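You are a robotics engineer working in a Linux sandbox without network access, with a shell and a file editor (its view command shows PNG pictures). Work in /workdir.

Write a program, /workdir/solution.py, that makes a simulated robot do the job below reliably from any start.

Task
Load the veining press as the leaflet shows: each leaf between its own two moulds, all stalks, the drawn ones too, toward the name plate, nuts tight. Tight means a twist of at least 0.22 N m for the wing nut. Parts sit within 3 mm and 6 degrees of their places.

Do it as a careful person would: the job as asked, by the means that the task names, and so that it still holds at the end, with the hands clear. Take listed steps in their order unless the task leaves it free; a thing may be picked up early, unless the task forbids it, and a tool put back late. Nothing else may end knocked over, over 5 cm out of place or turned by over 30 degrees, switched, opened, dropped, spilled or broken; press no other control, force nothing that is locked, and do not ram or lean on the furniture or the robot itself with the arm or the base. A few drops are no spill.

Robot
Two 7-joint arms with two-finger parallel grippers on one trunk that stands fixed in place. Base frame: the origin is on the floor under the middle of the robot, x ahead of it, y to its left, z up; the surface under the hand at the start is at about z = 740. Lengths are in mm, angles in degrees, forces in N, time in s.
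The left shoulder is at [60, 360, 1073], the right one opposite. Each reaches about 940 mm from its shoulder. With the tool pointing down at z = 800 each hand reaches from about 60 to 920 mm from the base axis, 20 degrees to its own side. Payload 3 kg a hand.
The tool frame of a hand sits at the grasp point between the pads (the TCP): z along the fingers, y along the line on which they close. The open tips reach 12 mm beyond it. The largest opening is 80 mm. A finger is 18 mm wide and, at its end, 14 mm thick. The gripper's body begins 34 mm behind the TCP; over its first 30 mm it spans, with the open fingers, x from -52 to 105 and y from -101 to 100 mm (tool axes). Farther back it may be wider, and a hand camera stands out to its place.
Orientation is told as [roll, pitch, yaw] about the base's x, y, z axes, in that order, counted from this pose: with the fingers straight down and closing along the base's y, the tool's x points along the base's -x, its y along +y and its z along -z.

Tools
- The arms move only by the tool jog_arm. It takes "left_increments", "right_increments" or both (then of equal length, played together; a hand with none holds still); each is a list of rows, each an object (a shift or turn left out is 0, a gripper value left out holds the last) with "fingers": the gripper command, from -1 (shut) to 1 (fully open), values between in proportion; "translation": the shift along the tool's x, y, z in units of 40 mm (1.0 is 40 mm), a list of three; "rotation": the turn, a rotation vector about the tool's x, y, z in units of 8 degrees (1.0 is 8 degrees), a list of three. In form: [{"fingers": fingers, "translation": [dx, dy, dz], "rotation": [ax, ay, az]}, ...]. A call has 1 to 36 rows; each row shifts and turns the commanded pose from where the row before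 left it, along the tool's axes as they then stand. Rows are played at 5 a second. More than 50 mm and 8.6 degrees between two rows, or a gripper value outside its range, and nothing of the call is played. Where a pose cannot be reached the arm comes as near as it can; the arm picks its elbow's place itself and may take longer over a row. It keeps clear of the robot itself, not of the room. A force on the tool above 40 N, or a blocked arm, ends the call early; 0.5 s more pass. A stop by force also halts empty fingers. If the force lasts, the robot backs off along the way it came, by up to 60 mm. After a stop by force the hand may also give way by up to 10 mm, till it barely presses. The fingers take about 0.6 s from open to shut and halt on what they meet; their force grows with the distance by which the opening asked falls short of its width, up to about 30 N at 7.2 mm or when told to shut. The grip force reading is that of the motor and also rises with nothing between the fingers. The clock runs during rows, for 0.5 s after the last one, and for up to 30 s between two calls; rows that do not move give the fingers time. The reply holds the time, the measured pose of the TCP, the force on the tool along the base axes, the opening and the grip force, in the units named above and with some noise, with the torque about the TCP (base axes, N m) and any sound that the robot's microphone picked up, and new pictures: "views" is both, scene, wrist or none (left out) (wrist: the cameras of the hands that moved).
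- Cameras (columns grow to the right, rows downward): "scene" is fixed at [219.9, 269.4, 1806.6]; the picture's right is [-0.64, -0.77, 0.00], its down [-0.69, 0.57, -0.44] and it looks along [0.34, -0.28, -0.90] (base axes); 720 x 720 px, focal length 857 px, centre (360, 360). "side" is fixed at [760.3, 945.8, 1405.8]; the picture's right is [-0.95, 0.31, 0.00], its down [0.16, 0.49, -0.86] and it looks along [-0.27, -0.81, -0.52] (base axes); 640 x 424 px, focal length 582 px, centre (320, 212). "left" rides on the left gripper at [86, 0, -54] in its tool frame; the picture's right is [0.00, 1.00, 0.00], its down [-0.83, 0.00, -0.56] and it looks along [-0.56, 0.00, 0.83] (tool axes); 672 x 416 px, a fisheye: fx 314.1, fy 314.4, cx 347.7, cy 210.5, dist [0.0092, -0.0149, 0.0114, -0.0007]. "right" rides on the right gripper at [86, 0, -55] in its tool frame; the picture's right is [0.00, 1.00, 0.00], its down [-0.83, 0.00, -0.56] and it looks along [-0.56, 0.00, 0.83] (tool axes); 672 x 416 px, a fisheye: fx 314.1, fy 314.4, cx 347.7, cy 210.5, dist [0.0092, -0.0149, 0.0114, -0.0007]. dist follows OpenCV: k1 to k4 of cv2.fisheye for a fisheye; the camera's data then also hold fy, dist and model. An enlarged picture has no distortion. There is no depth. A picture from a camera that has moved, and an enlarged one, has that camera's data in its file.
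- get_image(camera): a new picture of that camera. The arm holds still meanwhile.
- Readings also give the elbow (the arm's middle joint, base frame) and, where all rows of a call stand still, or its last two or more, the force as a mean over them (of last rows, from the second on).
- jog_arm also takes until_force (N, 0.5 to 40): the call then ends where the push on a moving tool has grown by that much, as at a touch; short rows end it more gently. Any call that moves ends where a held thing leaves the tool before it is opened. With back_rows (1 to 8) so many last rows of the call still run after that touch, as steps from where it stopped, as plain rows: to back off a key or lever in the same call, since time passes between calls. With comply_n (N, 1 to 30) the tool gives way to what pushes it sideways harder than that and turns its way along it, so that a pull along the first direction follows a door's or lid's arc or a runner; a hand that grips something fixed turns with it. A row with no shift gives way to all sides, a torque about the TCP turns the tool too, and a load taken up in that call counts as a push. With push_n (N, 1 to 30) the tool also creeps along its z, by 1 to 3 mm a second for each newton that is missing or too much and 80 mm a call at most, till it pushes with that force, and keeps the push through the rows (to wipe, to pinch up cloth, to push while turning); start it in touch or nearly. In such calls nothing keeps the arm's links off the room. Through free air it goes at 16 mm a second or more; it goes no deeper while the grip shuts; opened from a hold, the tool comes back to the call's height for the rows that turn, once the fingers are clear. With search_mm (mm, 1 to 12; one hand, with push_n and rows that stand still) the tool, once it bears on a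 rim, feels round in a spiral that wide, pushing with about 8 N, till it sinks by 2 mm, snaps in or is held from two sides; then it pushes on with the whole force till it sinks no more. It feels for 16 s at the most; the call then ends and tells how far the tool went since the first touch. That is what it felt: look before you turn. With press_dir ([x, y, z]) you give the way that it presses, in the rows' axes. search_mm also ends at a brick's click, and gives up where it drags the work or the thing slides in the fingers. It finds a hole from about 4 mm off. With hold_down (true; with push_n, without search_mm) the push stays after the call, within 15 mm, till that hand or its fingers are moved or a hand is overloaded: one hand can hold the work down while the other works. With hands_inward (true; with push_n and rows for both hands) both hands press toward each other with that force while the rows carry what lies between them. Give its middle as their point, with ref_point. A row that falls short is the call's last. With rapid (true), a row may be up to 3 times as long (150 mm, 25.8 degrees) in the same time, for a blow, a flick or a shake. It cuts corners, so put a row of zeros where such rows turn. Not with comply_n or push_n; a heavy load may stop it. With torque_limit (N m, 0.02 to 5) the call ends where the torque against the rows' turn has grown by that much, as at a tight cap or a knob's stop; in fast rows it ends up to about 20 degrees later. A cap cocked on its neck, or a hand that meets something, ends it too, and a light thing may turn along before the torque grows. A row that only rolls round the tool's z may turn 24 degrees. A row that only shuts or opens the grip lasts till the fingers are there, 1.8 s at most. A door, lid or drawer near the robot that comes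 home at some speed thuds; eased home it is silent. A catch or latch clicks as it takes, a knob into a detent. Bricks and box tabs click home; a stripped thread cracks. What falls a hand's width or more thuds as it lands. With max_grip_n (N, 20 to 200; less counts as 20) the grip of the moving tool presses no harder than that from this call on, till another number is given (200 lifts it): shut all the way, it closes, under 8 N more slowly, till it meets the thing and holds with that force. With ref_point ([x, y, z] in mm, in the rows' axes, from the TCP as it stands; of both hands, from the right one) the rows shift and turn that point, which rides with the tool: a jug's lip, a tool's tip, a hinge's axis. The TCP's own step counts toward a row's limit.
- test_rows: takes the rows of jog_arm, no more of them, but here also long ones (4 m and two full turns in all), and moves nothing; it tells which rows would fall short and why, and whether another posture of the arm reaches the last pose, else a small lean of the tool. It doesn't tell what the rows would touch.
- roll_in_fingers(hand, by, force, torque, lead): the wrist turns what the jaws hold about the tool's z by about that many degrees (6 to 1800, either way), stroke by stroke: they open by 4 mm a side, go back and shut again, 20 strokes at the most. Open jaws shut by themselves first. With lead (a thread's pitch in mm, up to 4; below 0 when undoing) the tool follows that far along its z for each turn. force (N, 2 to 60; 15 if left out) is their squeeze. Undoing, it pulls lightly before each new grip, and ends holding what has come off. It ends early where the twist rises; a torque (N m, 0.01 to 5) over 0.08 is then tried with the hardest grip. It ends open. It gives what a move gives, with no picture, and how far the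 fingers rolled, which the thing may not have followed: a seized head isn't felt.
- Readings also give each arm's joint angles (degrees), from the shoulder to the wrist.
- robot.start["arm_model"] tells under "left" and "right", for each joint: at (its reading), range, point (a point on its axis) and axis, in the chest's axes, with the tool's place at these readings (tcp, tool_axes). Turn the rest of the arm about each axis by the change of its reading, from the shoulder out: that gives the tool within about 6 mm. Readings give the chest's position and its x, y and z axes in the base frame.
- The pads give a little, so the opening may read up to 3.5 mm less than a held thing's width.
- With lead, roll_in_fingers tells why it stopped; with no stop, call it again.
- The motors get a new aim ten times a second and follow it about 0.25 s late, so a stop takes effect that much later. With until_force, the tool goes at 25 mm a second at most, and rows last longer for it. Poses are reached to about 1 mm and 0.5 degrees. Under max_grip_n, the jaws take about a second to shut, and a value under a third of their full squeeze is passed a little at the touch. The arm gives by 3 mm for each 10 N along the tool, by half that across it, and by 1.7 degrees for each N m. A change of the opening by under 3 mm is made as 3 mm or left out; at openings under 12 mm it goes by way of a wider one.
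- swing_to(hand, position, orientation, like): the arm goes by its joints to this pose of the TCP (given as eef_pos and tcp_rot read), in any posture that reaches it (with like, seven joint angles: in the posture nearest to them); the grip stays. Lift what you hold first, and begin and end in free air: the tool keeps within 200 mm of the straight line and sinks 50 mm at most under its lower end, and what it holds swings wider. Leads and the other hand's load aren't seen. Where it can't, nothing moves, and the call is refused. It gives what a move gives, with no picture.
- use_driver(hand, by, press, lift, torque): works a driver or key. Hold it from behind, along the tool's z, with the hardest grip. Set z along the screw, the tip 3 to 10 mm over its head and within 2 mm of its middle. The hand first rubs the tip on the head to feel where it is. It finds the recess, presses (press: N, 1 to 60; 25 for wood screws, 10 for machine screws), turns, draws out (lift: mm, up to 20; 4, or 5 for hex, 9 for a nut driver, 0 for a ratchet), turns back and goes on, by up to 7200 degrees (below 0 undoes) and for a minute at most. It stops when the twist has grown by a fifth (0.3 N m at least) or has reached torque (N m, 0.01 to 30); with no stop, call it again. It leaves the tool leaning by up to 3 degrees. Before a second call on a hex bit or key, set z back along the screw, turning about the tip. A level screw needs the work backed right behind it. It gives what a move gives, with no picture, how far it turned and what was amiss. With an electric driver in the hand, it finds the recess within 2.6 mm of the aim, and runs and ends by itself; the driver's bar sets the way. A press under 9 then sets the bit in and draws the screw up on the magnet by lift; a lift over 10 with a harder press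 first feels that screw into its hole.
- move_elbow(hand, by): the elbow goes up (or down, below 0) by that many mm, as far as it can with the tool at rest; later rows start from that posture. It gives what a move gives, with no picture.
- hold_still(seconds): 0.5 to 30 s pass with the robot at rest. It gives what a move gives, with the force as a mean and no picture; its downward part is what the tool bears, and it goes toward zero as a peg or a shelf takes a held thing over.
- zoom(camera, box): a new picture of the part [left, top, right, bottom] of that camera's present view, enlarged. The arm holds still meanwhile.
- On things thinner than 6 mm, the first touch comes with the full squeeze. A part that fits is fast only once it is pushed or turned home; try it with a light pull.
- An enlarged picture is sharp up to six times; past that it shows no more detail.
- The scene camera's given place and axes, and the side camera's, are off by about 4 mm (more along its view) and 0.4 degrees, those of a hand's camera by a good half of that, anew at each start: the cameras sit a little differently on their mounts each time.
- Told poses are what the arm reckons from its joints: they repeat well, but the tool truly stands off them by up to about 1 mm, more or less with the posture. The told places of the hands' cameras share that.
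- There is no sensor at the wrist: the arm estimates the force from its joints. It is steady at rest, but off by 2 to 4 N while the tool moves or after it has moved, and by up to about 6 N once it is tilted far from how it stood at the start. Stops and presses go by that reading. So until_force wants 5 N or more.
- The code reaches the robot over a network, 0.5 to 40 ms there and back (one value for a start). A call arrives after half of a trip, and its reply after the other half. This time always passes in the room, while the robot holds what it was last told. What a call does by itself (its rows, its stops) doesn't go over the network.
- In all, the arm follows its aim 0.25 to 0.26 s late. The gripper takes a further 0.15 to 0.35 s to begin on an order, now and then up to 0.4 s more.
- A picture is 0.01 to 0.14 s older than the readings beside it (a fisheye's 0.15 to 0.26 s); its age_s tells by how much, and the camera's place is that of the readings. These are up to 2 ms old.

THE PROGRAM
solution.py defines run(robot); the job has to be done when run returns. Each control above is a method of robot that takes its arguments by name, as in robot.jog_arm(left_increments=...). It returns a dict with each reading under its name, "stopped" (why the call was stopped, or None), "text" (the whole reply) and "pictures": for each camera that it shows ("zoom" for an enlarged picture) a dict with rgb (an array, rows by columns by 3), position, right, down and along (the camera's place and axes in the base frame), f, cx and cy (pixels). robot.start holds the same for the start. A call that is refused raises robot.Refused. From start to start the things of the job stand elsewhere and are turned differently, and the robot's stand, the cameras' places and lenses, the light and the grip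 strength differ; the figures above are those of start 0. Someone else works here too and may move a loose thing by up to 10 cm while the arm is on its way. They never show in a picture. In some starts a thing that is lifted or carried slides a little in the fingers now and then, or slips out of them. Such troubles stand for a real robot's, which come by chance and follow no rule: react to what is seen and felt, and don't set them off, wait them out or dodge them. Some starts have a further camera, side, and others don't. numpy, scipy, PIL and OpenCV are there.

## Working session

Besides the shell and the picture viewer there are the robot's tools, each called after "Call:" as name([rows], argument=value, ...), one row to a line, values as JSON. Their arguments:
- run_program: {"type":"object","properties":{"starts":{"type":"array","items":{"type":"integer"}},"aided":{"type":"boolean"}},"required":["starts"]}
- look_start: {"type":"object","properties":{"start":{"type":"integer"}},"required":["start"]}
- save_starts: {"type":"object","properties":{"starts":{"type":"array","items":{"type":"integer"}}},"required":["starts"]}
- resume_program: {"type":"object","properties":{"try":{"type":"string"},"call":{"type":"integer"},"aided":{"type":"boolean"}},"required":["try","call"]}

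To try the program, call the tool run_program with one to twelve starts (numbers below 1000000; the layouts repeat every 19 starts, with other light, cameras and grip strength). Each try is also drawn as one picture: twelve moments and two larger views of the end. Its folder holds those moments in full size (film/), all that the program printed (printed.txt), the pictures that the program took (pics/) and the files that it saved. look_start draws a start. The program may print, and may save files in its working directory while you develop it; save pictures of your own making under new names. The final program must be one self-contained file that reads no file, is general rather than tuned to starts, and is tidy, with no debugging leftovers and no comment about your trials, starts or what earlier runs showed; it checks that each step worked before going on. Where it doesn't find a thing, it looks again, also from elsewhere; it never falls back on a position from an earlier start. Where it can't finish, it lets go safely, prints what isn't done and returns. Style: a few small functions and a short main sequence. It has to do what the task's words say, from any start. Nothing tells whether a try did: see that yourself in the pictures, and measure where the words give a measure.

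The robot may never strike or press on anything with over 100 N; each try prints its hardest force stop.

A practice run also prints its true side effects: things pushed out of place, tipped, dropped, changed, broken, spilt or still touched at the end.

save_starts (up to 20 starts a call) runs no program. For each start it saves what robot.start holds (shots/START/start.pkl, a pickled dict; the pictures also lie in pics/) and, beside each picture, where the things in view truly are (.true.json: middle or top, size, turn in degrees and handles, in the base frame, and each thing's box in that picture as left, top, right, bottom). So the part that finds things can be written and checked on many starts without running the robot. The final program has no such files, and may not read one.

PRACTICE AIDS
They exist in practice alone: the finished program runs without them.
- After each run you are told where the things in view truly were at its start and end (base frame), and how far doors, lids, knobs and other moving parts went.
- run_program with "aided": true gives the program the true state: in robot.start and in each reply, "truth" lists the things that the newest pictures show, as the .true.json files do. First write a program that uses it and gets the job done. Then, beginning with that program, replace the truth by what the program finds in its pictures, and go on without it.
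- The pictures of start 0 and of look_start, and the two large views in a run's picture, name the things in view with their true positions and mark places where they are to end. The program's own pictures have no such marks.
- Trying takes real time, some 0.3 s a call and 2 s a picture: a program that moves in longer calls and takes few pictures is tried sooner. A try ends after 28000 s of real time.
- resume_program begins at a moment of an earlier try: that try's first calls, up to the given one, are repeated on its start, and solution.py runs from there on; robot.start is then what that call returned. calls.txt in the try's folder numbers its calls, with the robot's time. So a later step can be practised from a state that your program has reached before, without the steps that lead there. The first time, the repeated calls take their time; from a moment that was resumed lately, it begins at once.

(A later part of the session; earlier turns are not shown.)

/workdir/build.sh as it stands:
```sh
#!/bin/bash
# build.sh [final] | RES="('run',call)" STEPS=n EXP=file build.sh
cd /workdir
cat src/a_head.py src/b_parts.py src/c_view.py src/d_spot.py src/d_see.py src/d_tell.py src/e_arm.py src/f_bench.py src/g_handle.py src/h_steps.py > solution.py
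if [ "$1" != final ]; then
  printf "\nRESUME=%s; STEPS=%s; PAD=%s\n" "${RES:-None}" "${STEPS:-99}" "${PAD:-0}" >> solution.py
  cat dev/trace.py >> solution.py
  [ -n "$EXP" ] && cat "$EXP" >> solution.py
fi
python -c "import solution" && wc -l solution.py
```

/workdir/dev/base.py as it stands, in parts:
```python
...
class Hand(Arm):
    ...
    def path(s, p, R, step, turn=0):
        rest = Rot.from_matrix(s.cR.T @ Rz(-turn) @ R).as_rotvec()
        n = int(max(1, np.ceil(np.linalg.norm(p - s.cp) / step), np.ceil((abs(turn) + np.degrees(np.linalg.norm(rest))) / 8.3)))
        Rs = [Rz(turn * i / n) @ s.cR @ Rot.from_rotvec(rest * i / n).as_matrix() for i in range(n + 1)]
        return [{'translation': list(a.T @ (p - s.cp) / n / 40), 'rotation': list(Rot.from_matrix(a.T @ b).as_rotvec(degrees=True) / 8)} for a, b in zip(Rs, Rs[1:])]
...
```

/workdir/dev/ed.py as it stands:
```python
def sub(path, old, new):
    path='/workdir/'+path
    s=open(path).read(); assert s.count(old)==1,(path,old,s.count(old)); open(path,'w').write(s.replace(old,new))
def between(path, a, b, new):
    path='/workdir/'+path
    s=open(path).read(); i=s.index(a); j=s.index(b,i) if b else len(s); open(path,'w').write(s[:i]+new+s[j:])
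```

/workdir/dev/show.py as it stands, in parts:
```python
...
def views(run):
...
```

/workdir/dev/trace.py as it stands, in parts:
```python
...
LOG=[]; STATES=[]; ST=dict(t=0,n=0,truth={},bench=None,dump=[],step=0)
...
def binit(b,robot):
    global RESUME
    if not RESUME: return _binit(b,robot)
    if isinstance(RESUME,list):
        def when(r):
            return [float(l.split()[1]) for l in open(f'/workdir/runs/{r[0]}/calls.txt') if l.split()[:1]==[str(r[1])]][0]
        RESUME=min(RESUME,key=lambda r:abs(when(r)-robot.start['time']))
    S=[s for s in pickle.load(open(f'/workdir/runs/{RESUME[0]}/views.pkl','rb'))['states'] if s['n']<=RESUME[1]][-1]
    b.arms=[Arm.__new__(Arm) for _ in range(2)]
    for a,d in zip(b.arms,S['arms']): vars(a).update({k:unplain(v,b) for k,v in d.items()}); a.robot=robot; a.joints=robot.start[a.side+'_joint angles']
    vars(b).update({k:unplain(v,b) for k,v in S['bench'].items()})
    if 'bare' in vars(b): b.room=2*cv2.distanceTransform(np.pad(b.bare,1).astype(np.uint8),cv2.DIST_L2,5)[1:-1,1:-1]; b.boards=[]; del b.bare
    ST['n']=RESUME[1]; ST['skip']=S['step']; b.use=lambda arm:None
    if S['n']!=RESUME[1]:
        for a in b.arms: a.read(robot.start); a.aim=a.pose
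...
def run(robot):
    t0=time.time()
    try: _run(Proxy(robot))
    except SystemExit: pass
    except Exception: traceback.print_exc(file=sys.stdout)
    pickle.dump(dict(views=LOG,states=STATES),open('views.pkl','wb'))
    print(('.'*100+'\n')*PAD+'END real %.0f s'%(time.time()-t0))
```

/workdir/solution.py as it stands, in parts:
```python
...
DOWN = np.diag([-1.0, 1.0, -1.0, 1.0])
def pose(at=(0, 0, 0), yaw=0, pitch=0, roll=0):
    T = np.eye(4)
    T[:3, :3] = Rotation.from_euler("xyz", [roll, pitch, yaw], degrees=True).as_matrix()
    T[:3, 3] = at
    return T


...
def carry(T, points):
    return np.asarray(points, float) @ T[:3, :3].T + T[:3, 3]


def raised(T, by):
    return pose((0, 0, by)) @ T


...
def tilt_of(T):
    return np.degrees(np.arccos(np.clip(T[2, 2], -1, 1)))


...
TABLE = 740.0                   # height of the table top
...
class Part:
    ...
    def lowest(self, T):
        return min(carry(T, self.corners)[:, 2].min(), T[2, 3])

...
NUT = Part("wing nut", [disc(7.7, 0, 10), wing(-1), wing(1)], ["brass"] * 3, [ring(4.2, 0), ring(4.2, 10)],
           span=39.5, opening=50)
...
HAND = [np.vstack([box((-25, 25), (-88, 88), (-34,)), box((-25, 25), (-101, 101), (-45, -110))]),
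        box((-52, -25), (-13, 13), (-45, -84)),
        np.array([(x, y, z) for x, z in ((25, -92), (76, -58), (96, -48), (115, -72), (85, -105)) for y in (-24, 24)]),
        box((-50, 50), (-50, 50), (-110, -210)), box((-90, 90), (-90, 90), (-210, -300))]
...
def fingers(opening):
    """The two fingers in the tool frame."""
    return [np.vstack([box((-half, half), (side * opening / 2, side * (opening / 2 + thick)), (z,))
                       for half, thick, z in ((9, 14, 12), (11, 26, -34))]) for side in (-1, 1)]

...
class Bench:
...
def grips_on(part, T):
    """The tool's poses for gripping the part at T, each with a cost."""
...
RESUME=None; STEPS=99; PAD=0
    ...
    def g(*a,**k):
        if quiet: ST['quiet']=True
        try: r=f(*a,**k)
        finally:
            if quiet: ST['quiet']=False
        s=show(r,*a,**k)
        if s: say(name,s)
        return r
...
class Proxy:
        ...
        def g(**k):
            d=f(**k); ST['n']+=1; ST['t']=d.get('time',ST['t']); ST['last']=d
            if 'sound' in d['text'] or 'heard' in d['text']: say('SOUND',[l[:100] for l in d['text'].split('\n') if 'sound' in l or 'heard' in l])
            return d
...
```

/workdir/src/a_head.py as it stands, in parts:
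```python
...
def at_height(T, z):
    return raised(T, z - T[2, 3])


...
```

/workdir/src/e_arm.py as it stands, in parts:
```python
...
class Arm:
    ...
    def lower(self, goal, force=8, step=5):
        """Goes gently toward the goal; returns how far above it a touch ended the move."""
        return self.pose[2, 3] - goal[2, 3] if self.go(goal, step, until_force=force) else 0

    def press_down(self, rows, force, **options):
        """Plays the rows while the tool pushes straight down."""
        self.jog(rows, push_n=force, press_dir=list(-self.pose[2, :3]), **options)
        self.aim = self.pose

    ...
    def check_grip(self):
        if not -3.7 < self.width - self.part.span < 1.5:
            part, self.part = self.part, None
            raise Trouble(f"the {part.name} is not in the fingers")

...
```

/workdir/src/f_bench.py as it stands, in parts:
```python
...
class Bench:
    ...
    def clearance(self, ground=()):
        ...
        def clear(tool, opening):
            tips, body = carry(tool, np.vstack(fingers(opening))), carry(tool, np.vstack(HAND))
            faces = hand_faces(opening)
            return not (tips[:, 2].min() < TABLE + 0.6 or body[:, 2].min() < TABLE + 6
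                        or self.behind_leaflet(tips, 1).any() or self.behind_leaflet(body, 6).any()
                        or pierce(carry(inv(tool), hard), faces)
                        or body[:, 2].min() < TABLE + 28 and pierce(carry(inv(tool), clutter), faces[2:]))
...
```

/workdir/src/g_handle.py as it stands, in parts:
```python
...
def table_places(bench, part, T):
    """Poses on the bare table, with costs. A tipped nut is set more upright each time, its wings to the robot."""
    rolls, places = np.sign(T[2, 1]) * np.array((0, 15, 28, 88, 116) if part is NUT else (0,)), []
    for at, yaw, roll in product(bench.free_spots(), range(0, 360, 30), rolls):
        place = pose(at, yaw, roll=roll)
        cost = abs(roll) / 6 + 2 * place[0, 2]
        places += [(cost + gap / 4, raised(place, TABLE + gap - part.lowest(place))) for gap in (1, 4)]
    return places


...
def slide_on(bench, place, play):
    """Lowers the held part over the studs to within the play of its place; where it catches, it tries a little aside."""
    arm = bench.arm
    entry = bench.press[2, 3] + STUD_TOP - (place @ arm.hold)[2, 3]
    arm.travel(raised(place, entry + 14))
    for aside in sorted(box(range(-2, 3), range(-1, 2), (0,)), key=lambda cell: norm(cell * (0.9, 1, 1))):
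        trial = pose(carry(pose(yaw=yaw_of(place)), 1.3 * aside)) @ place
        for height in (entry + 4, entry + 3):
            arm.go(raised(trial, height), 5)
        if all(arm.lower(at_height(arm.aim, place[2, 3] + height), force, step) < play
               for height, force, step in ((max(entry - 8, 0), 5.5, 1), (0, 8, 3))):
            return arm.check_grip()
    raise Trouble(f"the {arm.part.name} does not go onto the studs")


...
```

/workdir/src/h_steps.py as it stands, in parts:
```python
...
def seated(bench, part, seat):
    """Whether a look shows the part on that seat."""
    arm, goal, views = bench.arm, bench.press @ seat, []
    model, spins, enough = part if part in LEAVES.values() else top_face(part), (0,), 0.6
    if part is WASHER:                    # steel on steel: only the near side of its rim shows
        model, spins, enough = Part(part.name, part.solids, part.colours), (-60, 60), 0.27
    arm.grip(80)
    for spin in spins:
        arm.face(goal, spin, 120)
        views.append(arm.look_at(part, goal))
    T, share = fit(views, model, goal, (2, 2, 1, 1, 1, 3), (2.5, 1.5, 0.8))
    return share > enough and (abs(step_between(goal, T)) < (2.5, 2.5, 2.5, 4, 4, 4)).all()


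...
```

View /workdir/runs/039_start96/film.png

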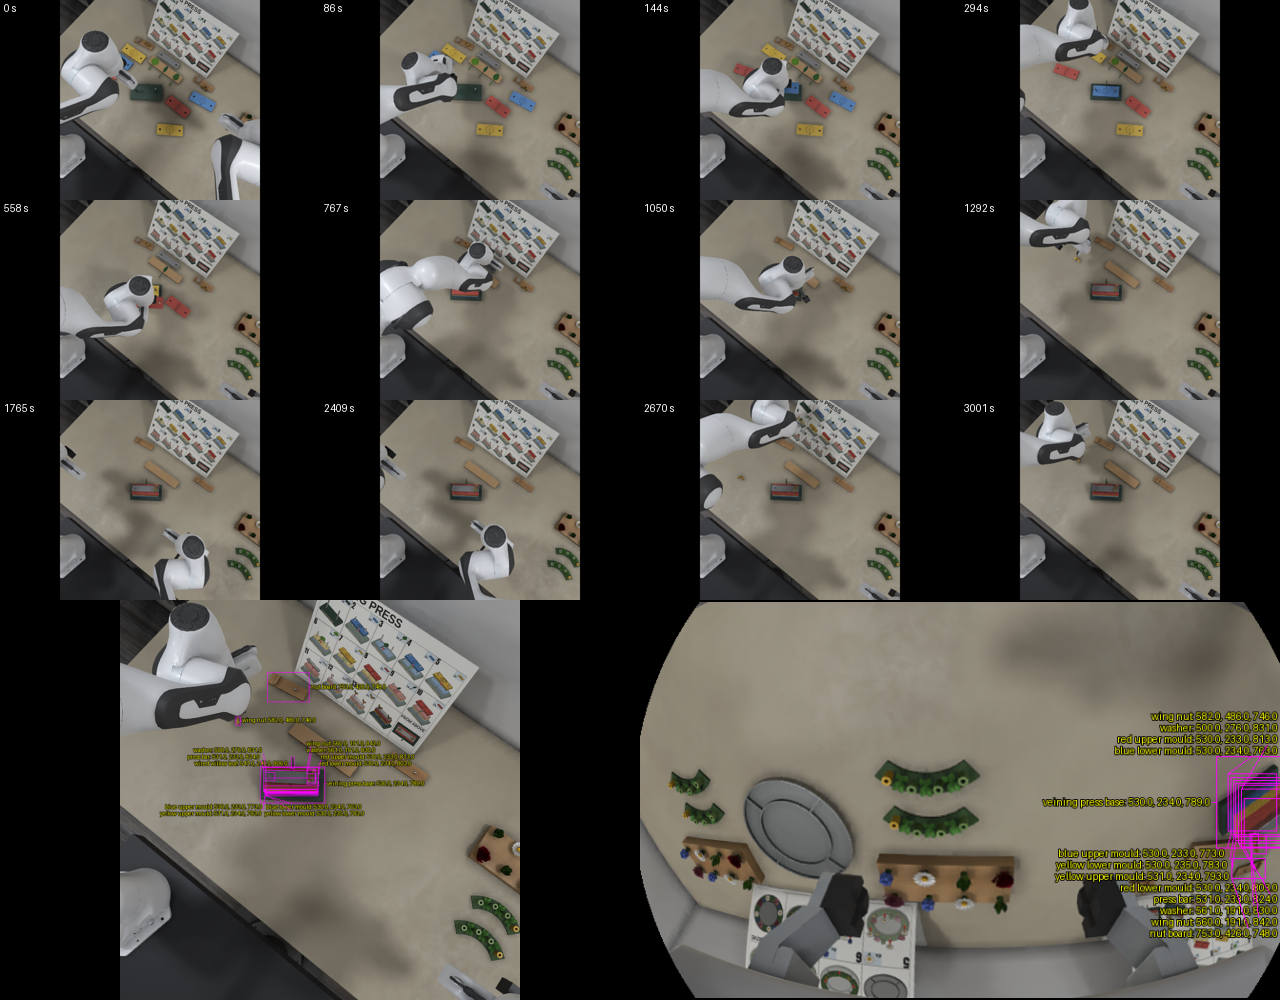

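```bash
cd /workdir && cut -c1-190 runs/039_start102/printed.txt | grep -E "=====|Setback|pull|touch|short|SOUND|twisted|stopped" | head -60; for r in 023_start2 023_start3 023_start6; do echo $r; cut -c1-150 runs/$r/printed.txt | grep -E "=====|Setback|touch|press_down" | sed -n '/===== 1 /,/===== 11/p' | grep -B1 -E "touch|Setb|press_d"; done; grep -n "def slide_on" -A 18 runs/023_start2/solution.py
```

```text
[2 3s] ===== 0 get_ready
[87 106s] ===== 1 stack_plate blue mould
[132 174s] ===== 2 lay_leaf rose leaf
[166 223s] ===== 3 stack_plate blue mould True
Setback: the blue mould is not seated
[232 311s] ===== 4 stack_plate yellow mould
[276 381s] ===== 5 lay_leaf round leaf
[309 430s] ===== 6 stack_plate yellow mould True
[347 482s] ===== 7 stack_plate red mould
[389 540s] ===== 8 lay_leaf willow leaf
[422 588s] ===== 9 stack_plate red mould True
[460 639s] ===== 10 stack_plate press bar
[502 696s] pull cork block by 12
[508 703s] lower touch 0.6 at [784.8 129.1 761.9] aim [749.5 129.8 761.3]
[510 707s] pull press bar by 40
[550 758s] pull cork block by 1
[558 770s] pull press bar by 34
[594 816s] ===== 11 survey
[627 862s] ===== 12 put_washer -52.0
[673 922s] ===== 13 put_washer 52.0
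[721 989s] ===== 14 fasten_nut -52.0
[763 1046s] lower touch 1.1 at [522.5 179.8 855. ] aim [522.4 180.1 853.9]
[862 1176s] ===== 15 fasten_nut 52.0
[940 1289s] lower touch -0.2 at [492.2  82.4 855.9] aim [492.3  82.2 856.1]
[1039 1420s] ===== 16 fasten_nut -52.0
[1059 1452s] ===== 17 fasten_nut 52.0
023_start2
[270 365s] ===== 6 stack_plate yellow mould True
[300 404s] lower touch 0.2 at [484.4 162.6 802.7] aim [484.6 162.5 802.5]
--
[416 562s] ===== 10 stack_plate press bar
[445 599s] lower touch 5.4 at [485.1 162.  837.4] aim [485.4 162.2 832. ]
023_start3
[206 265s] ===== 4 stack_plate yellow mould
[241 315s] lower touch 6.7 at [504.8 160.4 840.2] aim [504.6 160.2 833.5]
[243 317s] lower touch 5.4 at [505.2 159.6 838.9] aim [505.3 160.2 833.5]
[245 319s] lower touch 5.3 at [504.9 160.5 838.8] aim [504.9 160.8 833.5]
[247 322s] lower touch 5.0 at [504.8 160.3 838.5] aim [504.2 160.8 833.5]
--
[467 617s] ===== 10 stack_plate press bar
[528 696s] lower touch 3.5 at [505.1 159.6 835.6] aim [504.7 159.8 832.1]
[530 698s] lower touch 3.4 at [504.9 160.  835.5] aim [505.4 159.8 832.1]
[532 701s] lower touch 3.4 at [505.  160.3 835.5] aim [505.  160.4 832.1]
023_start6
[281 379s] ===== 6 stack_plate yellow mould True
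[311 420s] lower touch 5.3 at [540.7 124.7 838.4] aim [540.4 124.  833.1]
[313 423s] lower touch 3.9 at [540.7 124.3 837. ] aim [541.1 124.  833.1]
[315 426s] lower touch 3.7 at [540.9 124.4 836.8] aim [540.8 124.6 833.1]
--
[400 549s] ===== 9 stack_plate red mould True
[430 592s] lower touch 7.1 at [551.   95.6 840.5] aim [550.8  95.8 833.4]
[432 594s] lower touch 6.9 at [550.6  96.5 840.3] aim [551.5  95.8 833.4]
[434 597s] lower touch 6.8 at [550.7  96.2 840.2] aim [551.2  96.4 833.4]
[436 599s] lower touch 6.8 at [550.8  95.7 840.2] aim [550.5  96.4 833.4]
[438 602s] lower touch 6.8 at [550.7  96.5 840.2] aim [550.1  95.8 833.4]
931:def slide_on(bench, place):
932-    """Lowers the held part over the studs, feeling round a little where it catches."""
933-    arm = bench.arm
934-    entry = bench.press[2, 3] + STUD_TOP - (place @ arm.hold)[2, 3]
935-    stops = [height for height in (entry - 7, entry - 20) if height > 4] + [0]
936-    arm.travel(raised(place, entry + 14))
937-    arm.go(raised(place, entry + 4), 5)
938-    arm.go(raised(place, entry + 3), 5)
939-    for shift in np.vstack([(0, 0, 0), ring(0.7, 0, count=6), ring(1.5, 0, count=8)]):
940-        aim = pose(shift) @ place
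941-        if shift.any():
942-            arm.go(at_height(aim, arm.pose[2, 3] + 3), 5)
943-        while stops and arm.lower(raised(aim, stops[0]), step=3) < 1.5:
944-            stops.pop(0)
945-        if not stops:
946-            return arm.check_grip()
947-    raise Trouble(f"the {arm.part.name} does not go onto the studs")
948-
949-
```

```bash
cd /workdir && cut -c1-170 runs/039_start102/printed.txt | sed -n '/===== 3 /,/===== 4 /p' | tail -9;  cut -c1-170 runs/039_start102/printed.txt | sed -n '/===== 10 /,/===== 11 /p' | grep -v "fit press "; grep -h -B1 "=====" runs/039_*/printed.txt | grep fit | cut -c1-120; sed -n 503,512p runs/039_start102/calls.txt
```

```text
[189 256s]   fit press v36 q0.96 [507.2 130.8 740.1] y-107.6 t0.0 d [-0.2  0.7  0.1 -0.  -0.   0.2]
[191 257s]   fit blue mould v38 q0.99 [437.7 179.8 875.7] y-108.2 t0.0 d [-0.1 -0.1  0.1  0.   0.  -0.1]
[191 257s]   fit blue mould v38 q0.99 [437.7 179.8 875.7] y-108.2 t0.0 d [-0.1 -0.2  0.1  0.1  0.  -0.1]
[204 279s]   fit blue mould v39 q0.82 [506.2 129.5 770.7] y-107.8 t0.9 d [ 1.5 -0.6  2.6  0.9 -0.1 -0.2]
Setback: the blue mould is not seated
[228 307s]   fit press v44 q0.89 [507.4 130.8 740.5] y-107.8 t0.0 d [-0.1  0.2  0.5  0.  -0.  -0.3]
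[228 307s]   fit press v44 q0.89 [507.5 130.8 740.4] y-107.8 t0.0 d [-0.1  0.2  0.4  0.  -0.  -0.3]
[232 311s]   fit blue mould v46 q0.83 [506.4 131.4 769.8] y-107.8 t0.8 d [-0.3 -1.2  1.3  0.8  0.1  0.1]
[232 311s] ===== 4 stack_plate yellow mould
[460 639s] ===== 10 stack_plate press bar
[460 639s] candidates press bar [[768, 130]]
[466 649s] measure press bar v85 [767.3 129.5 740.6] y89.7 t0.2 q1.00
[490 680s] candidates cork block [[678, 150], [758, 284], [758, -104]]
[494 685s] measure cork block v92 [678.8 150.8 740.1] y87.8 t0.1 q1.00
[495 685s] plan 12 grips: left grip [711.2 149.7 762.9] y-2.2 t19.9 w16 goal [663.5 151.4 740.1] y-92.2 t0.1 w16 lean 20
[502 696s] pull cork block by 12
[503 696s] plan 6 grips: left grip [792.4 129.4 761.5] y-0.3 t20.2 w17 goal [724.3 129.7 740.5] y-90.3 t0.2 w18 lean 20
[508 703s] lower touch 0.6 at [784.8 129.1 761.9] aim [749.5 129.8 761.3]
[510 707s] pull press bar by 40
[514 711s] measure press bar v93 [759.8 129.5 740.5] y89.6 t0.2 q1.00
[538 743s] candidates cork block [[666, 150], [760, 282], [758, -108]]
[542 747s] measure cork block v100 [666.  150.6 740.1] y87.8 t0.1 q1.00
[543 747s] plan 10 grips: left grip [698.4 149.4 762.9] y-2.2 t19.9 w16 goal [662.  150.8 740.1] y-92.2 t0.1 w16 lean 20
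[550 758s] pull cork block by 1
[551 758s] plan 6 grips: left grip [784.9 129.3 761.4] y-0.4 t20.2 w17 goal [722.8 129.8 740.4] y-90.4 t0.2 w18 lean 20
[558 770s] pull press bar by 34
[562 774s] measure press bar v101 [726.6 129.4 740.6] y89.1 t0.1 q1.00
[563 774s] plan 36 grips: left grip [726.9 144.4 754.6] y-90.9 t0.1 w-73 goal [507.3 131.  818.4] y72.1 t0.0 w-82 lean 0
[573 789s] take press bar w 31.7
[594 816s] ===== 11 survey
[132 174s]   fit blue mould v27 q0.84 [506.8 131.1 759.7] y-108.0 t0.9 d [ 0.1 -0.7  1.1  0.9 -0.  -0.3]
[166 223s]   fit rose leaf v33 q1.00 [506.8 131.1 766. ] y-107.7 t0.4 d [-0.4  0.2 -0.2  0.3 -0.2  0.1]
[232 311s]   fit blue mould v46 q0.83 [506.4 131.4 769.8] y-107.8 t0.8 d [-0.3 -1.2  1.3  0.8  0.1  0.1]
[276 381s]   fit yellow mould v53 q0.88 [507.  131.3 779.6] y-107.5 t0.4 d [-0.1 -0.5  1.   0.4  0.   0.2]
[309 430s]   fit round leaf v59 q0.83 [505.2 131.5 787.3] y-108.4 t0.2 d [ 0.1 -1.   0.5  0.1 -0.1 -0.4]
[347 482s]   fit yellow mould v65 q0.85 [506.7 129.2 790.7] y-107.7 t0.9 d [ 1.5 -0.4  2.1  0.7 -0.5 -0.2]
[389 540s]   fit red mould v72 q0.87 [506.6 130.9 799.3] y-107.8 t0.5 d [ 0.4 -1.1  0.5  0.5  0.2 -0.2]
[422 588s]   fit willow leaf v78 q0.91 [507.7 130.8 806.3] y-107.9 t0.1 d [-0.2  0.5 -0.4  0.   0.1  0.1]
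[460 639s]   fit red mould v84 q0.86 [505.6 129.4 810.6] y-107.8 t0.6 d [ 1.9 -1.4  2.1  0.6 -0.1 -0.2]
[594 816s]   fit press bar v106 q0.88 [506.6 130.6 818.6] y-107.5 t0.7 d [ 0.9 -0.3 -0.1  0.6  0.3  0.4]
[627 862s]   fit press v114 q0.77 [507.6 130.4 738.9] y-107.8 t0.0 d [ 0.8  0.8 -1.1  0.   0.   0.1]
[673 922s]   fit washer v122 q0.41 [522.5 180.6 830.1] y-108.0 t0.1 d [-0.3 -0.4 -1.1 -0.  -0.1 -0. ]
[721 989s]   fit washer v130 q0.43 [491.4  81.  829.8] y-107.7 t0.1 d [ 0.4  0.2 -0.8  0.1 -0.   0. ]
[120 165s]   fit blue mould v24 q0.82 [529.8 234.  759.7] y-235.5 t1.1 d [ 0.2  0.6  1.2 -1.1  0.1 -0.3]
[154 218s]   fit rose leaf v30 q0.99 [531.3 234.3 766.3] y-235.0 t0.6 d [-0.3 -0.1  0.1  0.5  0.3  0.1]
[192 279s]   fit blue mould v36 q0.84 [530.  232.5 769.9] y-235.1 t0.7 d [-0.8  1.4  1.  -0.7 -0.1 -0.1]
[287 418s]   fit yellow mould v53 q0.83 [529.3 235.1 780.3] y-235.0 t1.7 d [ 1.5  0.5  1.8 -1.5 -0.7  0.1]
[320 469s]   fit round leaf v59 q0.98 [531.  235.2 786.9] y-235.0 t0.8 d [ 0.  -0.   0.3  0.5  0.7 -0.1]
[356 524s]   fit yellow mould v65 q0.84 [530.1 234.8 789.8] y-235.4 t0.4 d [ 0.9  0.2  1.2 -0.4  0.1 -0.2]
[400 588s]   fit red mould v72 q0.86 [528.8 234.9 800.1] y-234.6 t1.3 d [ 1.6  1.4  1.5 -1.2 -0.5  0.7]
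[433 641s]   fit willow leaf v78 q0.97 [531.4 233.8 805.8] y-234.8 t0.3 d [-0.7  0.2 -0.1  0.3  0.   0.2]
[469 692s]   fit red mould v84 q0.86 [529.4 234.1 809.8] y-234.8 t0.6 d [ 0.3  0.7  1.2 -0.5  0.2  0.3]
[553 815s]   fit press bar v98 q0.89 [530.  234.  819.3] y-235.1 t0.5 d [ 0.3  0.4  0.6 -0.5  0.   0.1]
[589 863s]   fit press v107 q0.87 [530.6 234.1 741. ] y-235.1 t0.0 d [ 0.  -0.2  1.  -0.   0.   0.1]
[635 923s]   fit washer v115 q0.41 [560.9 191.5 830.3] y-235.0 t0.1 d [-0.2 -0.6 -0.2 -0.1 -0.   0. ]
[690 998s]   fit washer v123 q0.40 [500.2 276.5 830.6] y-235.1 t0.2 d [ 0.2  0.9  0.5  0.1  0.1 -0. ]
503 696.3 s test_rows
504 697.2 s jog_arm
505 698.7 s jog_arm
506 700.2 s jog_arm
507 702.1 s jog_arm
508 703.4 s jog_arm
509 704.7 s jog_arm
510 706.6 s jog_arm
511 707.9 s jog_arm
512 709.8 s jog_arm
```

```bash
cd /workdir/dev && cat > t_right.py <<'EOF'
import sys; sys.path.insert(0,'/workdir')
from solution import *
def ok(tool,opening,m):
    tips, body = carry(tool, np.vstack(fingers(opening))), carry(tool, np.vstack(HAND))
    return tips[:,2].min()>=TABLE+.6 and body[:,2].min()>=TABLE+m
for m in (6,4,3):
  for tilt,z in ((112,750.7),(112.4,751.3),(114,751.5),(116,752),(90,747.7)):
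    T=pose((600,0,z),-90,roll=tilt); T=raised(T,max(0,TABLE-NUT.lowest(T)))
    G=[(c,g) for c,g in grips_on(NUT,T) if ok(g,50,m)]
    out=[]
    for roll in (0,15,22,28,33):
        P=pose((600,0,0),roll=roll); best=None
        for gap in (1,4):
            Q=raised(P,TABLE+gap-NUT.lowest(P))
            F=[(round(c,1),round(tilt_of(g@DOWN)),round(tilt_of(Q@inv(T)@g@DOWN))) for c,g in G if ok(Q@inv(T)@g,50,m)]
            out.append(f"r{roll}g{gap}:{len(F)}{min(F) if F else ''}")
    print(m,tilt,round(T[2,3],1),len(G),' '.join(o for o in out if ':0' not in o))
EOF
python t_right.py; grep -n "HAND" ../runs/0[01]*/solution.py | head -3
```

```text
6 112 750.9 72 r33g1:3(6.2, 45, 34) r33g4:3(6.2, 45, 34)
6 112.4 751.3 106 r33g1:4(5.9, 30, 49) r33g4:5(5.9, 30, 49)
6 114 751.5 78 r33g1:1(7.5, 30, 51) r33g4:3(6.2, 45, 36)
6 116 752.0 78 r33g4:1(7.5, 30, 53)
6 90 747.7 272 r15g1:23(2.2, 20, 55) r15g4:28(2.2, 20, 55) r22g1:43(2.0, 15, 53) r22g4:50(1.7, 10, 58) r28g1:63(1.3, 10, 52) r28g4:73(1.1, 5, 57) r33g1:84(1.1, 5, 52) r33g4:94(0.8, 0, 57)
4 112 750.9 76 r28g1:2(6.5, 50, 34) r28g4:3(6.5, 50, 34) r33g1:5(6.2, 45, 34) r33g4:6(6.2, 45, 34)
4 112.4 751.3 110 r28g1:2(6.5, 50, 34) r28g4:4(5.9, 30, 54) r33g1:7(5.9, 30, 49) r33g4:9(5.7, 25, 54)
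4 114 751.5 82 r28g1:1(8.1, 50, 36) r28g4:2(6.5, 50, 36) r33g1:4(6.5, 50, 31) r33g4:5(6.2, 45, 36)
4 116 752.0 82 r33g1:3(6.5, 50, 33) r33g4:3(6.5, 50, 33)
4 90 747.7 276 r15g1:30(2.2, 20, 55) r15g4:34(2.2, 20, 55) r22g1:49(2.0, 15, 53) r22g4:57(1.3, 10, 58) r28g1:74(1.3, 10, 52) r28g4:82(1.1, 5, 57) r33g1:95(1.1, 5, 52) r33g4:104(0.4, 0, 57)
3 112 750.9 76 r28g1:2(6.5, 50, 34) r28g4:3(6.5, 50, 34) r33g1:5(6.2, 45, 34) r33g4:6(6.2, 45, 34)
3 112.4 751.3 110 r28g1:2(6.5, 50, 34) r28g4:4(5.9, 30, 54) r33g1:7(5.9, 30, 49) r33g4:9(5.7, 25, 54)
3 114 751.5 82 r28g1:2(6.5, 50, 36) r28g4:3(6.5, 50, 36) r33g1:5(6.2, 45, 36) r33g4:5(6.2, 45, 36)
3 116 752.0 82 r28g4:1(8.1, 50, 38) r33g1:3(6.5, 50, 33) r33g4:4(6.5, 50, 33)
3 90 747.7 278 r15g1:31(2.2, 20, 55) r15g4:38(2.0, 15, 60) r22g1:53(1.7, 10, 58) r22g4:61(1.3, 10, 58) r28g1:76(1.1, 5, 57) r28g4:86(1.1, 5, 57) r33g1:97(0.8, 0, 57) r33g4:108(0.4, 0, 57)
```

```bash
cd /workdir/dev && cat > e3.py <<'EOF'
from ed import *
g='src/g_handle.py'
sub(g,'''    """Poses on the bare table, with costs. A tipped nut is set more upright each time, its wings to the robot."""
    rolls, places = np.sign(T[2, 1]) * np.array((0, 15, 28, 88, 116) if part is NUT else (0,)), []
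''','''    """Poses on the bare table, with costs. A nut rights itself from a small tilt, or else is laid on its side."""
    rolls, places = np.sign(T[2, 1]) * np.array((0, 15, 28, 33, 114) if part is NUT else (0,)), []
''')
sub(g,'cost = abs(roll) / 6 + 2 * place[0, 2]','cost = abs(roll) / 4 + 2 * place[0, 2]')
sub(g,'''        if all(arm.lower(at_height(arm.aim, place[2, 3] + height), force, step) < play
               for height, force, step in ((max(entry - 8, 0), 5.5, 1), (0, 8, 3))):
            return arm.check_grip()
''','''        if arm.lower(at_height(arm.aim, place[2, 3] + max(entry - 8, 0)), 5.5, 1) > play:
            continue
        if arm.lower(at_height(arm.aim, place[2, 3]), 8, 3) > play:       # on the shoulder below the thread
            arm.press_down([{}] * 3, 8, search_mm=2)
        if arm.pose[2, 3] < place[2, 3] + play:
            return arm.check_grip()
''')
sub('src/f_bench.py','body[:, 2].min() < TABLE + 6','body[:, 2].min() < TABLE + 4')
sub('src/h_steps.py','< (2.5, 2.5, 2.5, 4, 4, 4)','< (3, 3, 4, 4, 4, 4)')
t='dev/trace.py'
sub(t,"[1,97]","[1,92]")
sub(t,"pickle.dump(dict(views=LOG,states=STATES),open('views.pkl','wb'))","pickle.dump(dict(views=LOG[:330]),open('views.pkl','wb')); pickle.dump(dict(states=STATES),open('states.pkl','wb'))")
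sub(t,"open(f'/workdir/runs/{RESUME[0]}/views.pkl','rb')","open([p for p in (f'/workdir/runs/{RESUME[0]}/{n}.pkl' for n in ('states','views')) if os.path.exists(p)][0],'rb')")
EOF
python e3.py && cd .. && ./build.sh && du -sh runs && df -h /workdir | tail -1
```

```text
1320 solution.py
763M	runs
/dev/vda        252G  2.3G   79G   3% /
```

Call:
run_program(starts=[103,105])

```text
start 103: the program ran to its end; ended at 1489 s after 1029 calls; force stops 0; side effects: none; picture: runs/040_start103/film.png
truly, at the start (base frame, mm): veining press base middle [510.0, 120.0, 789.0], turned -7.0 degrees; blue lower mould middle [577.0, 391.0, 745.0], turned -112.0 degrees; wired rose leaf middle [663.0, 58.0, 755.0], turned -99.0 degrees; blue upper mould middle [693.0, -152.0, 745.0], turned -83.0 degrees; yellow lower mould middle [686.0, 390.0, 745.0], turned -83.0 degrees; wired round leaf middle [686.0, 205.0, 755.0], turned -99.0 degrees; yellow upper mould middle [437.0, -58.0, 745.0], turned -72.0 degrees; red lower mould middle [450.0, 348.0, 745.0], turned 88.0 degrees; wired willow leaf middle [674.0, 132.0, 755.0], turned -99.0 degrees; red upper mould middle [590.0, -127.0, 745.0], turned -76.0 degrees; press bar middle [765.0, 160.0, 746.0], turned -90.0 degrees; washer middle [766.0, 366.0, 757.0], turned -90.0 degrees; washer middle [766.0, -34.0, 757.0], turned -90.0 degrees; wing nut middle [761.0, 285.0, 754.0], turned 138.0 degrees; wing nut middle [766.0, -95.0, 759.0], turned -90.0 degrees; red rose pick middle [677.0, -377.0, 769.0], turned -90.0 degrees
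truly, at the end (base frame, mm): veining press base middle [510.0, 120.0, 789.0], turned -7.0 degrees; blue lower mould middle [510.0, 120.0, 763.0], turned -7.0 degrees; wired rose leaf middle [508.0, 100.0, 766.0], turned -7.0 degrees; blue upper mould middle [510.0, 120.0, 773.0], turned -7.0 degrees; yellow lower mould middle [510.0, 120.0, 783.0], turned -7.0 degrees; wired round leaf middle [508.0, 100.0, 786.0], turned -7.0 degrees; yellow upper mould middle [510.0, 120.0, 793.0], turned -7.0 degrees; red lower mould middle [510.0, 120.0, 802.0], turned -7.0 degrees; wired willow leaf middle [507.0, 102.0, 805.0], turned -7.0 degrees; red upper mould middle [510.0, 121.0, 812.0], turned -7.0 degrees; press bar middle [510.0, 120.0, 823.0], turned -7.0 degrees; washer middle [458.0, 126.0, 830.0], turned -133.0 degrees; washer middle [561.0, 114.0, 830.0], turned -32.0 degrees; wing nut middle [561.0, 114.0, 842.0], turned 7.0 degrees; wing nut middle [458.0, 126.0, 842.0], turned -9.0 degrees; wreath arc middle [505.0, -495.0, 751.0], turned 0.0 degrees
6.7 368.7 751.7] y-269.6 t113.7 d [-0.   0.7  0.3  0.  -0.2  1. ]
[853 1219s] take wing nut w 38.8
[855 1220s]   fit wing nut v133 q0.84 [616.8 368.2 881.6] y-269.1 t114.6 d [-0.1 -0.1  0.1  1.   0.1 -0.2]
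[855 1220s]   fit wing nut v133 q0.91 [616.9 368.3 879.2] y89.6 t115.1 d [-0.2 -2.3  1.   1.6  0.5  0.4]
[862 1238s] park left twisted [-142.9, 57.9, 129.1, 152.8, -42.4, 76.8, 15.5]
[878 1258s] nut_pose v134 q1.00 [ 417.8 -102.   740.2] y-244.8 t0.1
[878 1258s] measure wing nut v134 [ 417.8 -102.   740.2] y-244.8 t0.1 q1.00
[879 1258s] plan 582 grips: right grip [ 417.8 -102.   759.2] y25.2 t0.0 w11 goal [561.6 114.1 837.2] y-187.0 t0.0 w-40 lean 0
[885 1268s]   fit wing nut v137 q1.00 [ 417.5 -101.9  740.2] y-244.7 t0.3 d [ 0.2  0.3  0.  -0.2 -0.   0. ]
[890 1277s] take wing nut w 38.8
[896 1287s]   fit press v138 q0.91 [509.9 120.3 741.2] y-6.9 t0.0 d [-0.1 -0.1  1.2 -0.  -0.   0.1]
[896 1287s]   fit press v138 q0.91 [509.9 120.3 741.2] y-6.9 t0.0 d [-0.  -0.1  1.2 -0.  -0.   0.1]
[898 1288s]   fit wing nut v140 q1.00 [447.6 171.7 872.4] y-46.7 t1.0 d [ 0.3  0.2 -0.2 -0.6  0.4 -0.4]
[898 1288s]   fit wing nut v140 q1.00 [447.7 171.6 872.4] y-46.5 t0.6 d [ 0.5  0.2 -0.2 -0.5 -0.1 -0.2]
[903 1296s] lower touch -0.4 at [561.1 113.6 855.7] aim [560.9 113.8 856.1]
[905 1304s] press_down {} to [561.3 113.4 854.7] w38.8 F[-5.1 -1.3  4.1] 
[913 1323s] grip_wings z 835.7 (836.3) w3.1 []
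[920 1335s] grip_wings z 834.9 (834.9) w3.1 ['3.1/-0.3']
[927 1347s] grip_wings z 834.2 (834.3) w3.1 ['3.1/-0.1']
[934 1358s] grip_wings z 833.6 (833.6) w3.1 ['3.1/-0.2']
[941 1370s] grip_wings z 833.2 (833.0) w3.1 ['3.1/-0.2']
[948 1381s] grip_wings z 832.4 (832.6) w3.1 ['3.1/-0.3']
[967 1400s] grip_wings z 831.9 (831.8) w3.1 ['3.1/-0.3']
[986 1420s] grip_wings z 831.2 (831.3) w4.8 ['4.8/0.5']
[990 1424s] run_down from [561.5 114.1 836.3] y41.6 t0.0 strokes ['9.5/0.6']
[990 1424s] ===== 16 fasten_nut -52.0
[1002 1447s] nut_pose v141 q0.96 [458.  126.9 830.9] y-188.7 t0.3
[1002 1447s] measure wing nut v141 [458.  126.9 830.9] y-188.7 t0.3 q0.96
[1006 1456s] grip_wings z 830.5 (830.9) w3.1 []
[1010 1461s] run_down from [458.  126.9 830.9] y-188.7 t0.0 strokes ['6.5/0.8']
[1010 1461s] ===== 17 fasten_nut 52.0
[1020 1473s] nut_pose v144 q0.95 [561.2 113.9 830.6] y7.3 t0.6
[1020 1473s] measure wing nut v144 [561.2 113.9 830.6] y7.3 t0.6 q0.95
[1024 1481s] grip_wings z 830.4 (830.6) w3.1 []
[1028 1486s] run_down from [561.2 113.9 830.6] y7.3 t0.0 strokes ['6.1/0.6']
END real 1648 s

start 105: the program ran to its end; ended at 1106 s after 848 calls; force stops 0; side effects: none; picture: runs/040_start105/film.png
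truly, at the start (base frame, mm): veining press base middle [518.0, 235.0, 789.0], turned -29.0 degrees; blue lower mould middle [625.0, 443.0, 745.0], turned -69.0 degrees; wired rose leaf middle [702.0, 157.0, 755.0], turned -100.0 degrees; blue upper mould middle [738.0, -52.0, 745.0], turned -83.0 degrees; yellow lower mould middle [749.0, 435.0, 745.0], turned -94.0 degrees; wired round leaf middle [729.0, 303.0, 755.0], turned -100.0 degrees; yellow upper mould middle [539.0, -8.0, 745.0], turned -60.0 degrees; red lower mould middle [438.0, 411.0, 745.0], turned 120.0 degrees; wired willow leaf middle [715.0, 230.0, 755.0], turned -100.0 degrees; red upper mould middle [649.0, -36.0, 745.0], turned -85.0 degrees; press bar middle [815.0, 196.0, 746.0], turned -90.0 degrees; washer middle [816.0, 416.0, 757.0], turned -90.0 degrees; washer middle [816.0, 16.0, 757.0], turned -90.0 degrees; wing nut middle [816.0, 355.0, 759.0], turned -90.0 degrees; wing nut middle [816.0, -45.0, 759.0], turned -90.0 degrees; cork block middle [733.0, 227.0, 747.0], turned -100.0 degrees
truly, at the end (base frame, mm): veining press base middle [518.0, 235.0, 789.0], turned -29.0 degrees; blue lower mould middle [517.0, 235.0, 763.0], turned -29.0 degrees; wired rose leaf middle [508.0, 217.0, 766.0], turned -29.0 degrees; blue upper mould middle [743.0, -126.0, 745.0], turned -83.0 degrees; yellow lower mould middle [518.0, 234.0, 773.0], turned -29.0 degrees; wired round leaf middle [509.0, 217.0, 776.0], turned -28.0 degrees; yellow upper mould middle [518.0, 234.0, 783.0], turned -29.0 degrees; red lower mould middle [518.0, 235.0, 793.0], turned -29.0 degrees; wired willow leaf middle [508.0, 219.0, 796.0], turned -29.0 degrees; red upper mould middle [649.0, -36.0, 745.0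], turned -85.0 degrees; press bar middle [815.0, 196.0, 746.0], turned -90.0 degrees; washer middle [816.0, 416.0, 757.0], turned -90.0 degrees; washer middle [816.0, 16.0, 757.0], turned -90.0 degrees; wing nut middle [816.0, 355.0, 759.0], turned -90.0 degrees; wing nut middle [816.0, -45.0, 759.0], turned -90.0 degrees; cork block middle [733.0, 227.0, 747.0], turned -100.0 degrees
plan 35 grips: left grip [492.3 191.8 813.5] y-117.6 t5.1 w-96 goal [517.7 233.3 805.3] y-29.0 t0.0 w-97 lean 5
[741 977s]   fit willow leaf v153 q0.71 [517.  235.4 803.5] y-27.1 t0.2 d [ 1.7 -0.8 -0.1  0.1  0.1  0.5]
Setback: the willow leaf is not in the fingers
[771 1019s]   fit press v158 q0.53 [517.7 233.6 739.3] y-29.1 t0.0 d [-0.2  0.3 -0.7 -0.  -0.  -0.1]
[771 1019s]   fit press v158 q0.53 [517.7 233.5 738.5] y-29.0 t0.0 d [-0.1  0.2 -1.5 -0.  -0.  -0. ]
[780 1028s]   fit press v161 q0.50 [517.4 233.6 739.3] y-29.1 t0.0 d [ 1.3  1.2 -0.7 -0.  -0.   0.9]
[780 1028s]   fit press v161 q0.52 [517.6 233.4 738.4] y-29.0 t0.0 d [ 1.6  1.1 -1.6 -0.  -0.   1. ]
[789 1038s]   fit press v164 q0.50 [517.4 234.5 740.9] y-29.4 t0.0 d [ 0.1 -0.8  0.9 -0.  -0.   0.6]
[789 1038s]   fit press v164 q0.55 [517.8 233.4 738.9] y-29.1 t0.0 d [ 1.  -1.6 -1.1 -0.  -0.   0.9]
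[793 1041s] measure willow leaf v166 [516.2 233.9 797.9] y-25.1 t5.1 q1.00
[797 1045s]   fit willow leaf v167 q0.74 [515.3 235.5 804.7] y-28.8 t0.5 d [-3.2  0.7 -0.1  0.  -0.5  0.3]
[798 1045s] plan 35 grips: left grip [494.4 186.9 801.5] y-115.0 t14.9 w-93 goal [517.8 233.4 805.9] y-29.1 t0.0 w-97 lean 10
[803 1053s]   fit willow leaf v168 q0.87 [516.7 234.2 798. ] y-26.9 t4.3 d [ 0.3  0.5  0.1 -1.   0.  -1.8]
[808 1061s] take willow leaf w 3.7
[816 1069s]   fit press v169 q0.54 [517.7 235.3 740.8] y-29.0 t0.0 d [-1.   1.6  0.8 -0.  -0.   0.1]
[816 1069s]   fit press v169 q0.48 [517.7 235.4 740.5] y-29.0 t0.0 d [-1.1  1.7  0.5 -0.  -0.   0.1]
[825 1078s]   fit press v172 q0.47 [523.3 232.1 737.4] y-29.0 t0.0 d [-2.5 -0.6 -2.6 -0.   0.   1. ]
[825 1078s]   fit press v172 q0.51 [522.5 232.5 736.6] y-29.0 t0.0 d [-3.4 -0.6 -3.4 -0.   0.   1. ]
[834 1088s]   fit press v175 q0.59 [517.6 235.3 740.1] y-29.1 t0.0 d [ 1.6  0.9  0.1  0.  -0.   0.9]
[834 1088s]   fit press v175 q0.57 [517.5 235.5 739.8] y-29.0 t0.0 d [ 1.5  1.  -0.2  0.  -0.   1. ]
[836 1089s]   fit willow leaf v177 q0.61 [454.5 289.9 878.5] y-28.4 t1.6 d [ 0.   0.5 -0.2  1.8  0.   0.6]
[836 1089s]   fit willow leaf v177 q0.95 [455.4 291.4 877.6] y-28.6 t0.9 d [ 0.1  2.3 -1.  -0.2  0.6  0.5]
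[846 1104s]   fit willow leaf v178 q0.41 [515.  236.  806.1] y-25.4 t0.3 d [-2.6 -0.7 -0.  -0.2 -0.2  3.7]
Setback: the willow leaf does not lie in its hollow
Stopped: too many setbacks. Not done: willow leaf, upper red mould, press bar, looking for the small parts, washer, washer, wing nut, wing nut, last check of a nut, last check of a nut
END real 740 s
```

```bash
cd /workdir && cut -c1-170 runs/040_start105/printed.txt | sed -n '/===== 3 /,/===== 5 /p' | head -40; cut -c1-190 runs/040_start103/printed.txt | grep -E "=====|Setback|pull|touch|short|SOUND|stopped|search|plan .*t28|plan .*t33|plan .*t114" | grep -v "=====" | head -40
```

```text
[153 206s] ===== 3 stack_plate blue mould True
[153 206s] candidates blue mould [[738, -50]]
[159 216s] measure blue mould v31 [736.8 -51.9 740.9] y-263.1 t0.1 q1.00
[159 216s] read_mould upper True [736.8 -51.9 740.9] y-83.1 t0.1
[160 216s] plan 38 grips: right grip [738.6 -66.8 754.8] y-263.1 t0.1 w-74 goal [517.1 234.  768.4] y-29.0 t0.0 w-100 lean 0
[165 223s]   fit blue mould v32 q0.27 [734.  -54.1 740.9] y-82.7 t0.1 d [ 1.9 -3.   0.1  0.  -0.   0.4]
Setback: the blue mould has been moved
[190 256s]   fit press v37 q0.75 [517.7 234.8 740.6] y-28.9 t0.0 d [ 0.1  0.9  0.6 -0.   0.   0.1]
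[190 256s]   fit press v37 q0.74 [517.7 234.8 740.6] y-28.9 t0.0 d [ 0.1  0.9  0.6 -0.   0.   0.1]
[194 260s]   fit blue mould v39 q0.67 [515.6 235.7 766.6] y-28.7 t1.2 d [-2.2 -0.2 -2.  -0.3 -1.2  0.2]
[194 260s] ===== 4 stack_plate yellow mould
[194 260s] candidates yellow mould [[538, -6], [748, 434]]
[198 264s] measure yellow mould v40 [538.7  -7.7 740.4] y-239.4 t0.1 q1.00
[198 264s] read_mould upper True [538.7  -7.7 740.4] y-59.4 t0.1
[202 270s] measure yellow mould v41 [749.2 434.5 740.8] y86.2 t0.0 q1.00
[202 270s] read_mould upper False [749.2 434.5 740.8] y-93.8 t0.0
[203 270s] plan 38 grips: left grip [750.2 449.5 754.8] y-93.8 t0.0 w-101 goal [517.7 234.8 778.6] y-28.9 t0.0 w-14 lean 0
[208 278s]   fit yellow mould v42 q0.99 [749.3 434.9 741. ] y-93.8 t0.1 d [-0.4  0.1  0.2  0.  -0.1 -0. ]
[213 286s] take yellow mould w 55.9
[219 293s]   fit press v43 q0.84 [517.7 234.9 740.7] y-29.0 t0.0 d [ 0.   0.1  0.7 -0.  -0.  -0. ]
[219 293s]   fit press v43 q0.84 [517.7 234.9 740.7] y-29.0 t0.0 d [ 0.   0.1  0.7 -0.  -0.  -0.1]
[221 294s]   fit yellow mould v45 q0.99 [502.4 152.5 875. ] y-29.3 t0.0 d [-0.   0.   0.1 -0.1 -0.1 -0.2]
[221 294s]   fit yellow mould v45 q0.99 [502.3 152.6 875.1] y-29.3 t0.1 d [-0.1  0.   0.2 -0.1 -0.  -0.2]
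[234 315s]   fit yellow mould v46 q0.72 [516.2 234.8 776.3] y-28.8 t1.2 d [-1.4 -0.8 -2.5 -0.9 -0.8  0.2]
[234 315s] ===== 5 lay_leaf round leaf
[190 254s] lower touch 55.1 at [524.6 118.6 838.3] aim [524.  119.1 783.2]
[191 262s] press_down {'search_mm': 2} to [524.8 117.9 783.1] w55.4 F[-0.3  2.7 -0.9] stopped in row 3 (right hand): it sank and bears again, or is held from two sides; the commanded pose is
[462 662s] pull cork block by 38
[470 679s] pull press bar by 40
[632 898s] lower touch 4.9 at [561.  114.6 849.1] aim [560.9 114.5 844.2]
[686 979s] lower touch -0.6 at [458.4 126.2 855.7] aim [458.5 126.5 856.3]
[804 1138s] plan 56 grips: left grip [761.1 284.6 759.4] y-136.1 t25.0 w-130 goal [620.  368.  755.1] y-90.0 t114.0 w-1 lean 27
[813 1156s] lower touch 4.5 at [761.9 283.4 760.2] aim [760.5 284.6 755.7]
[840 1193s] plan 60 grips: left grip [600.8 368.4 755.5] y-178.8 t50.0 w-180 goal [ 408.  -104.   744.6] y-60.0 t28.0 w-96 lean 36
[903 1296s] lower touch -0.4 at [561.1 113.6 855.7] aim [560.9 113.8 856.1]
```

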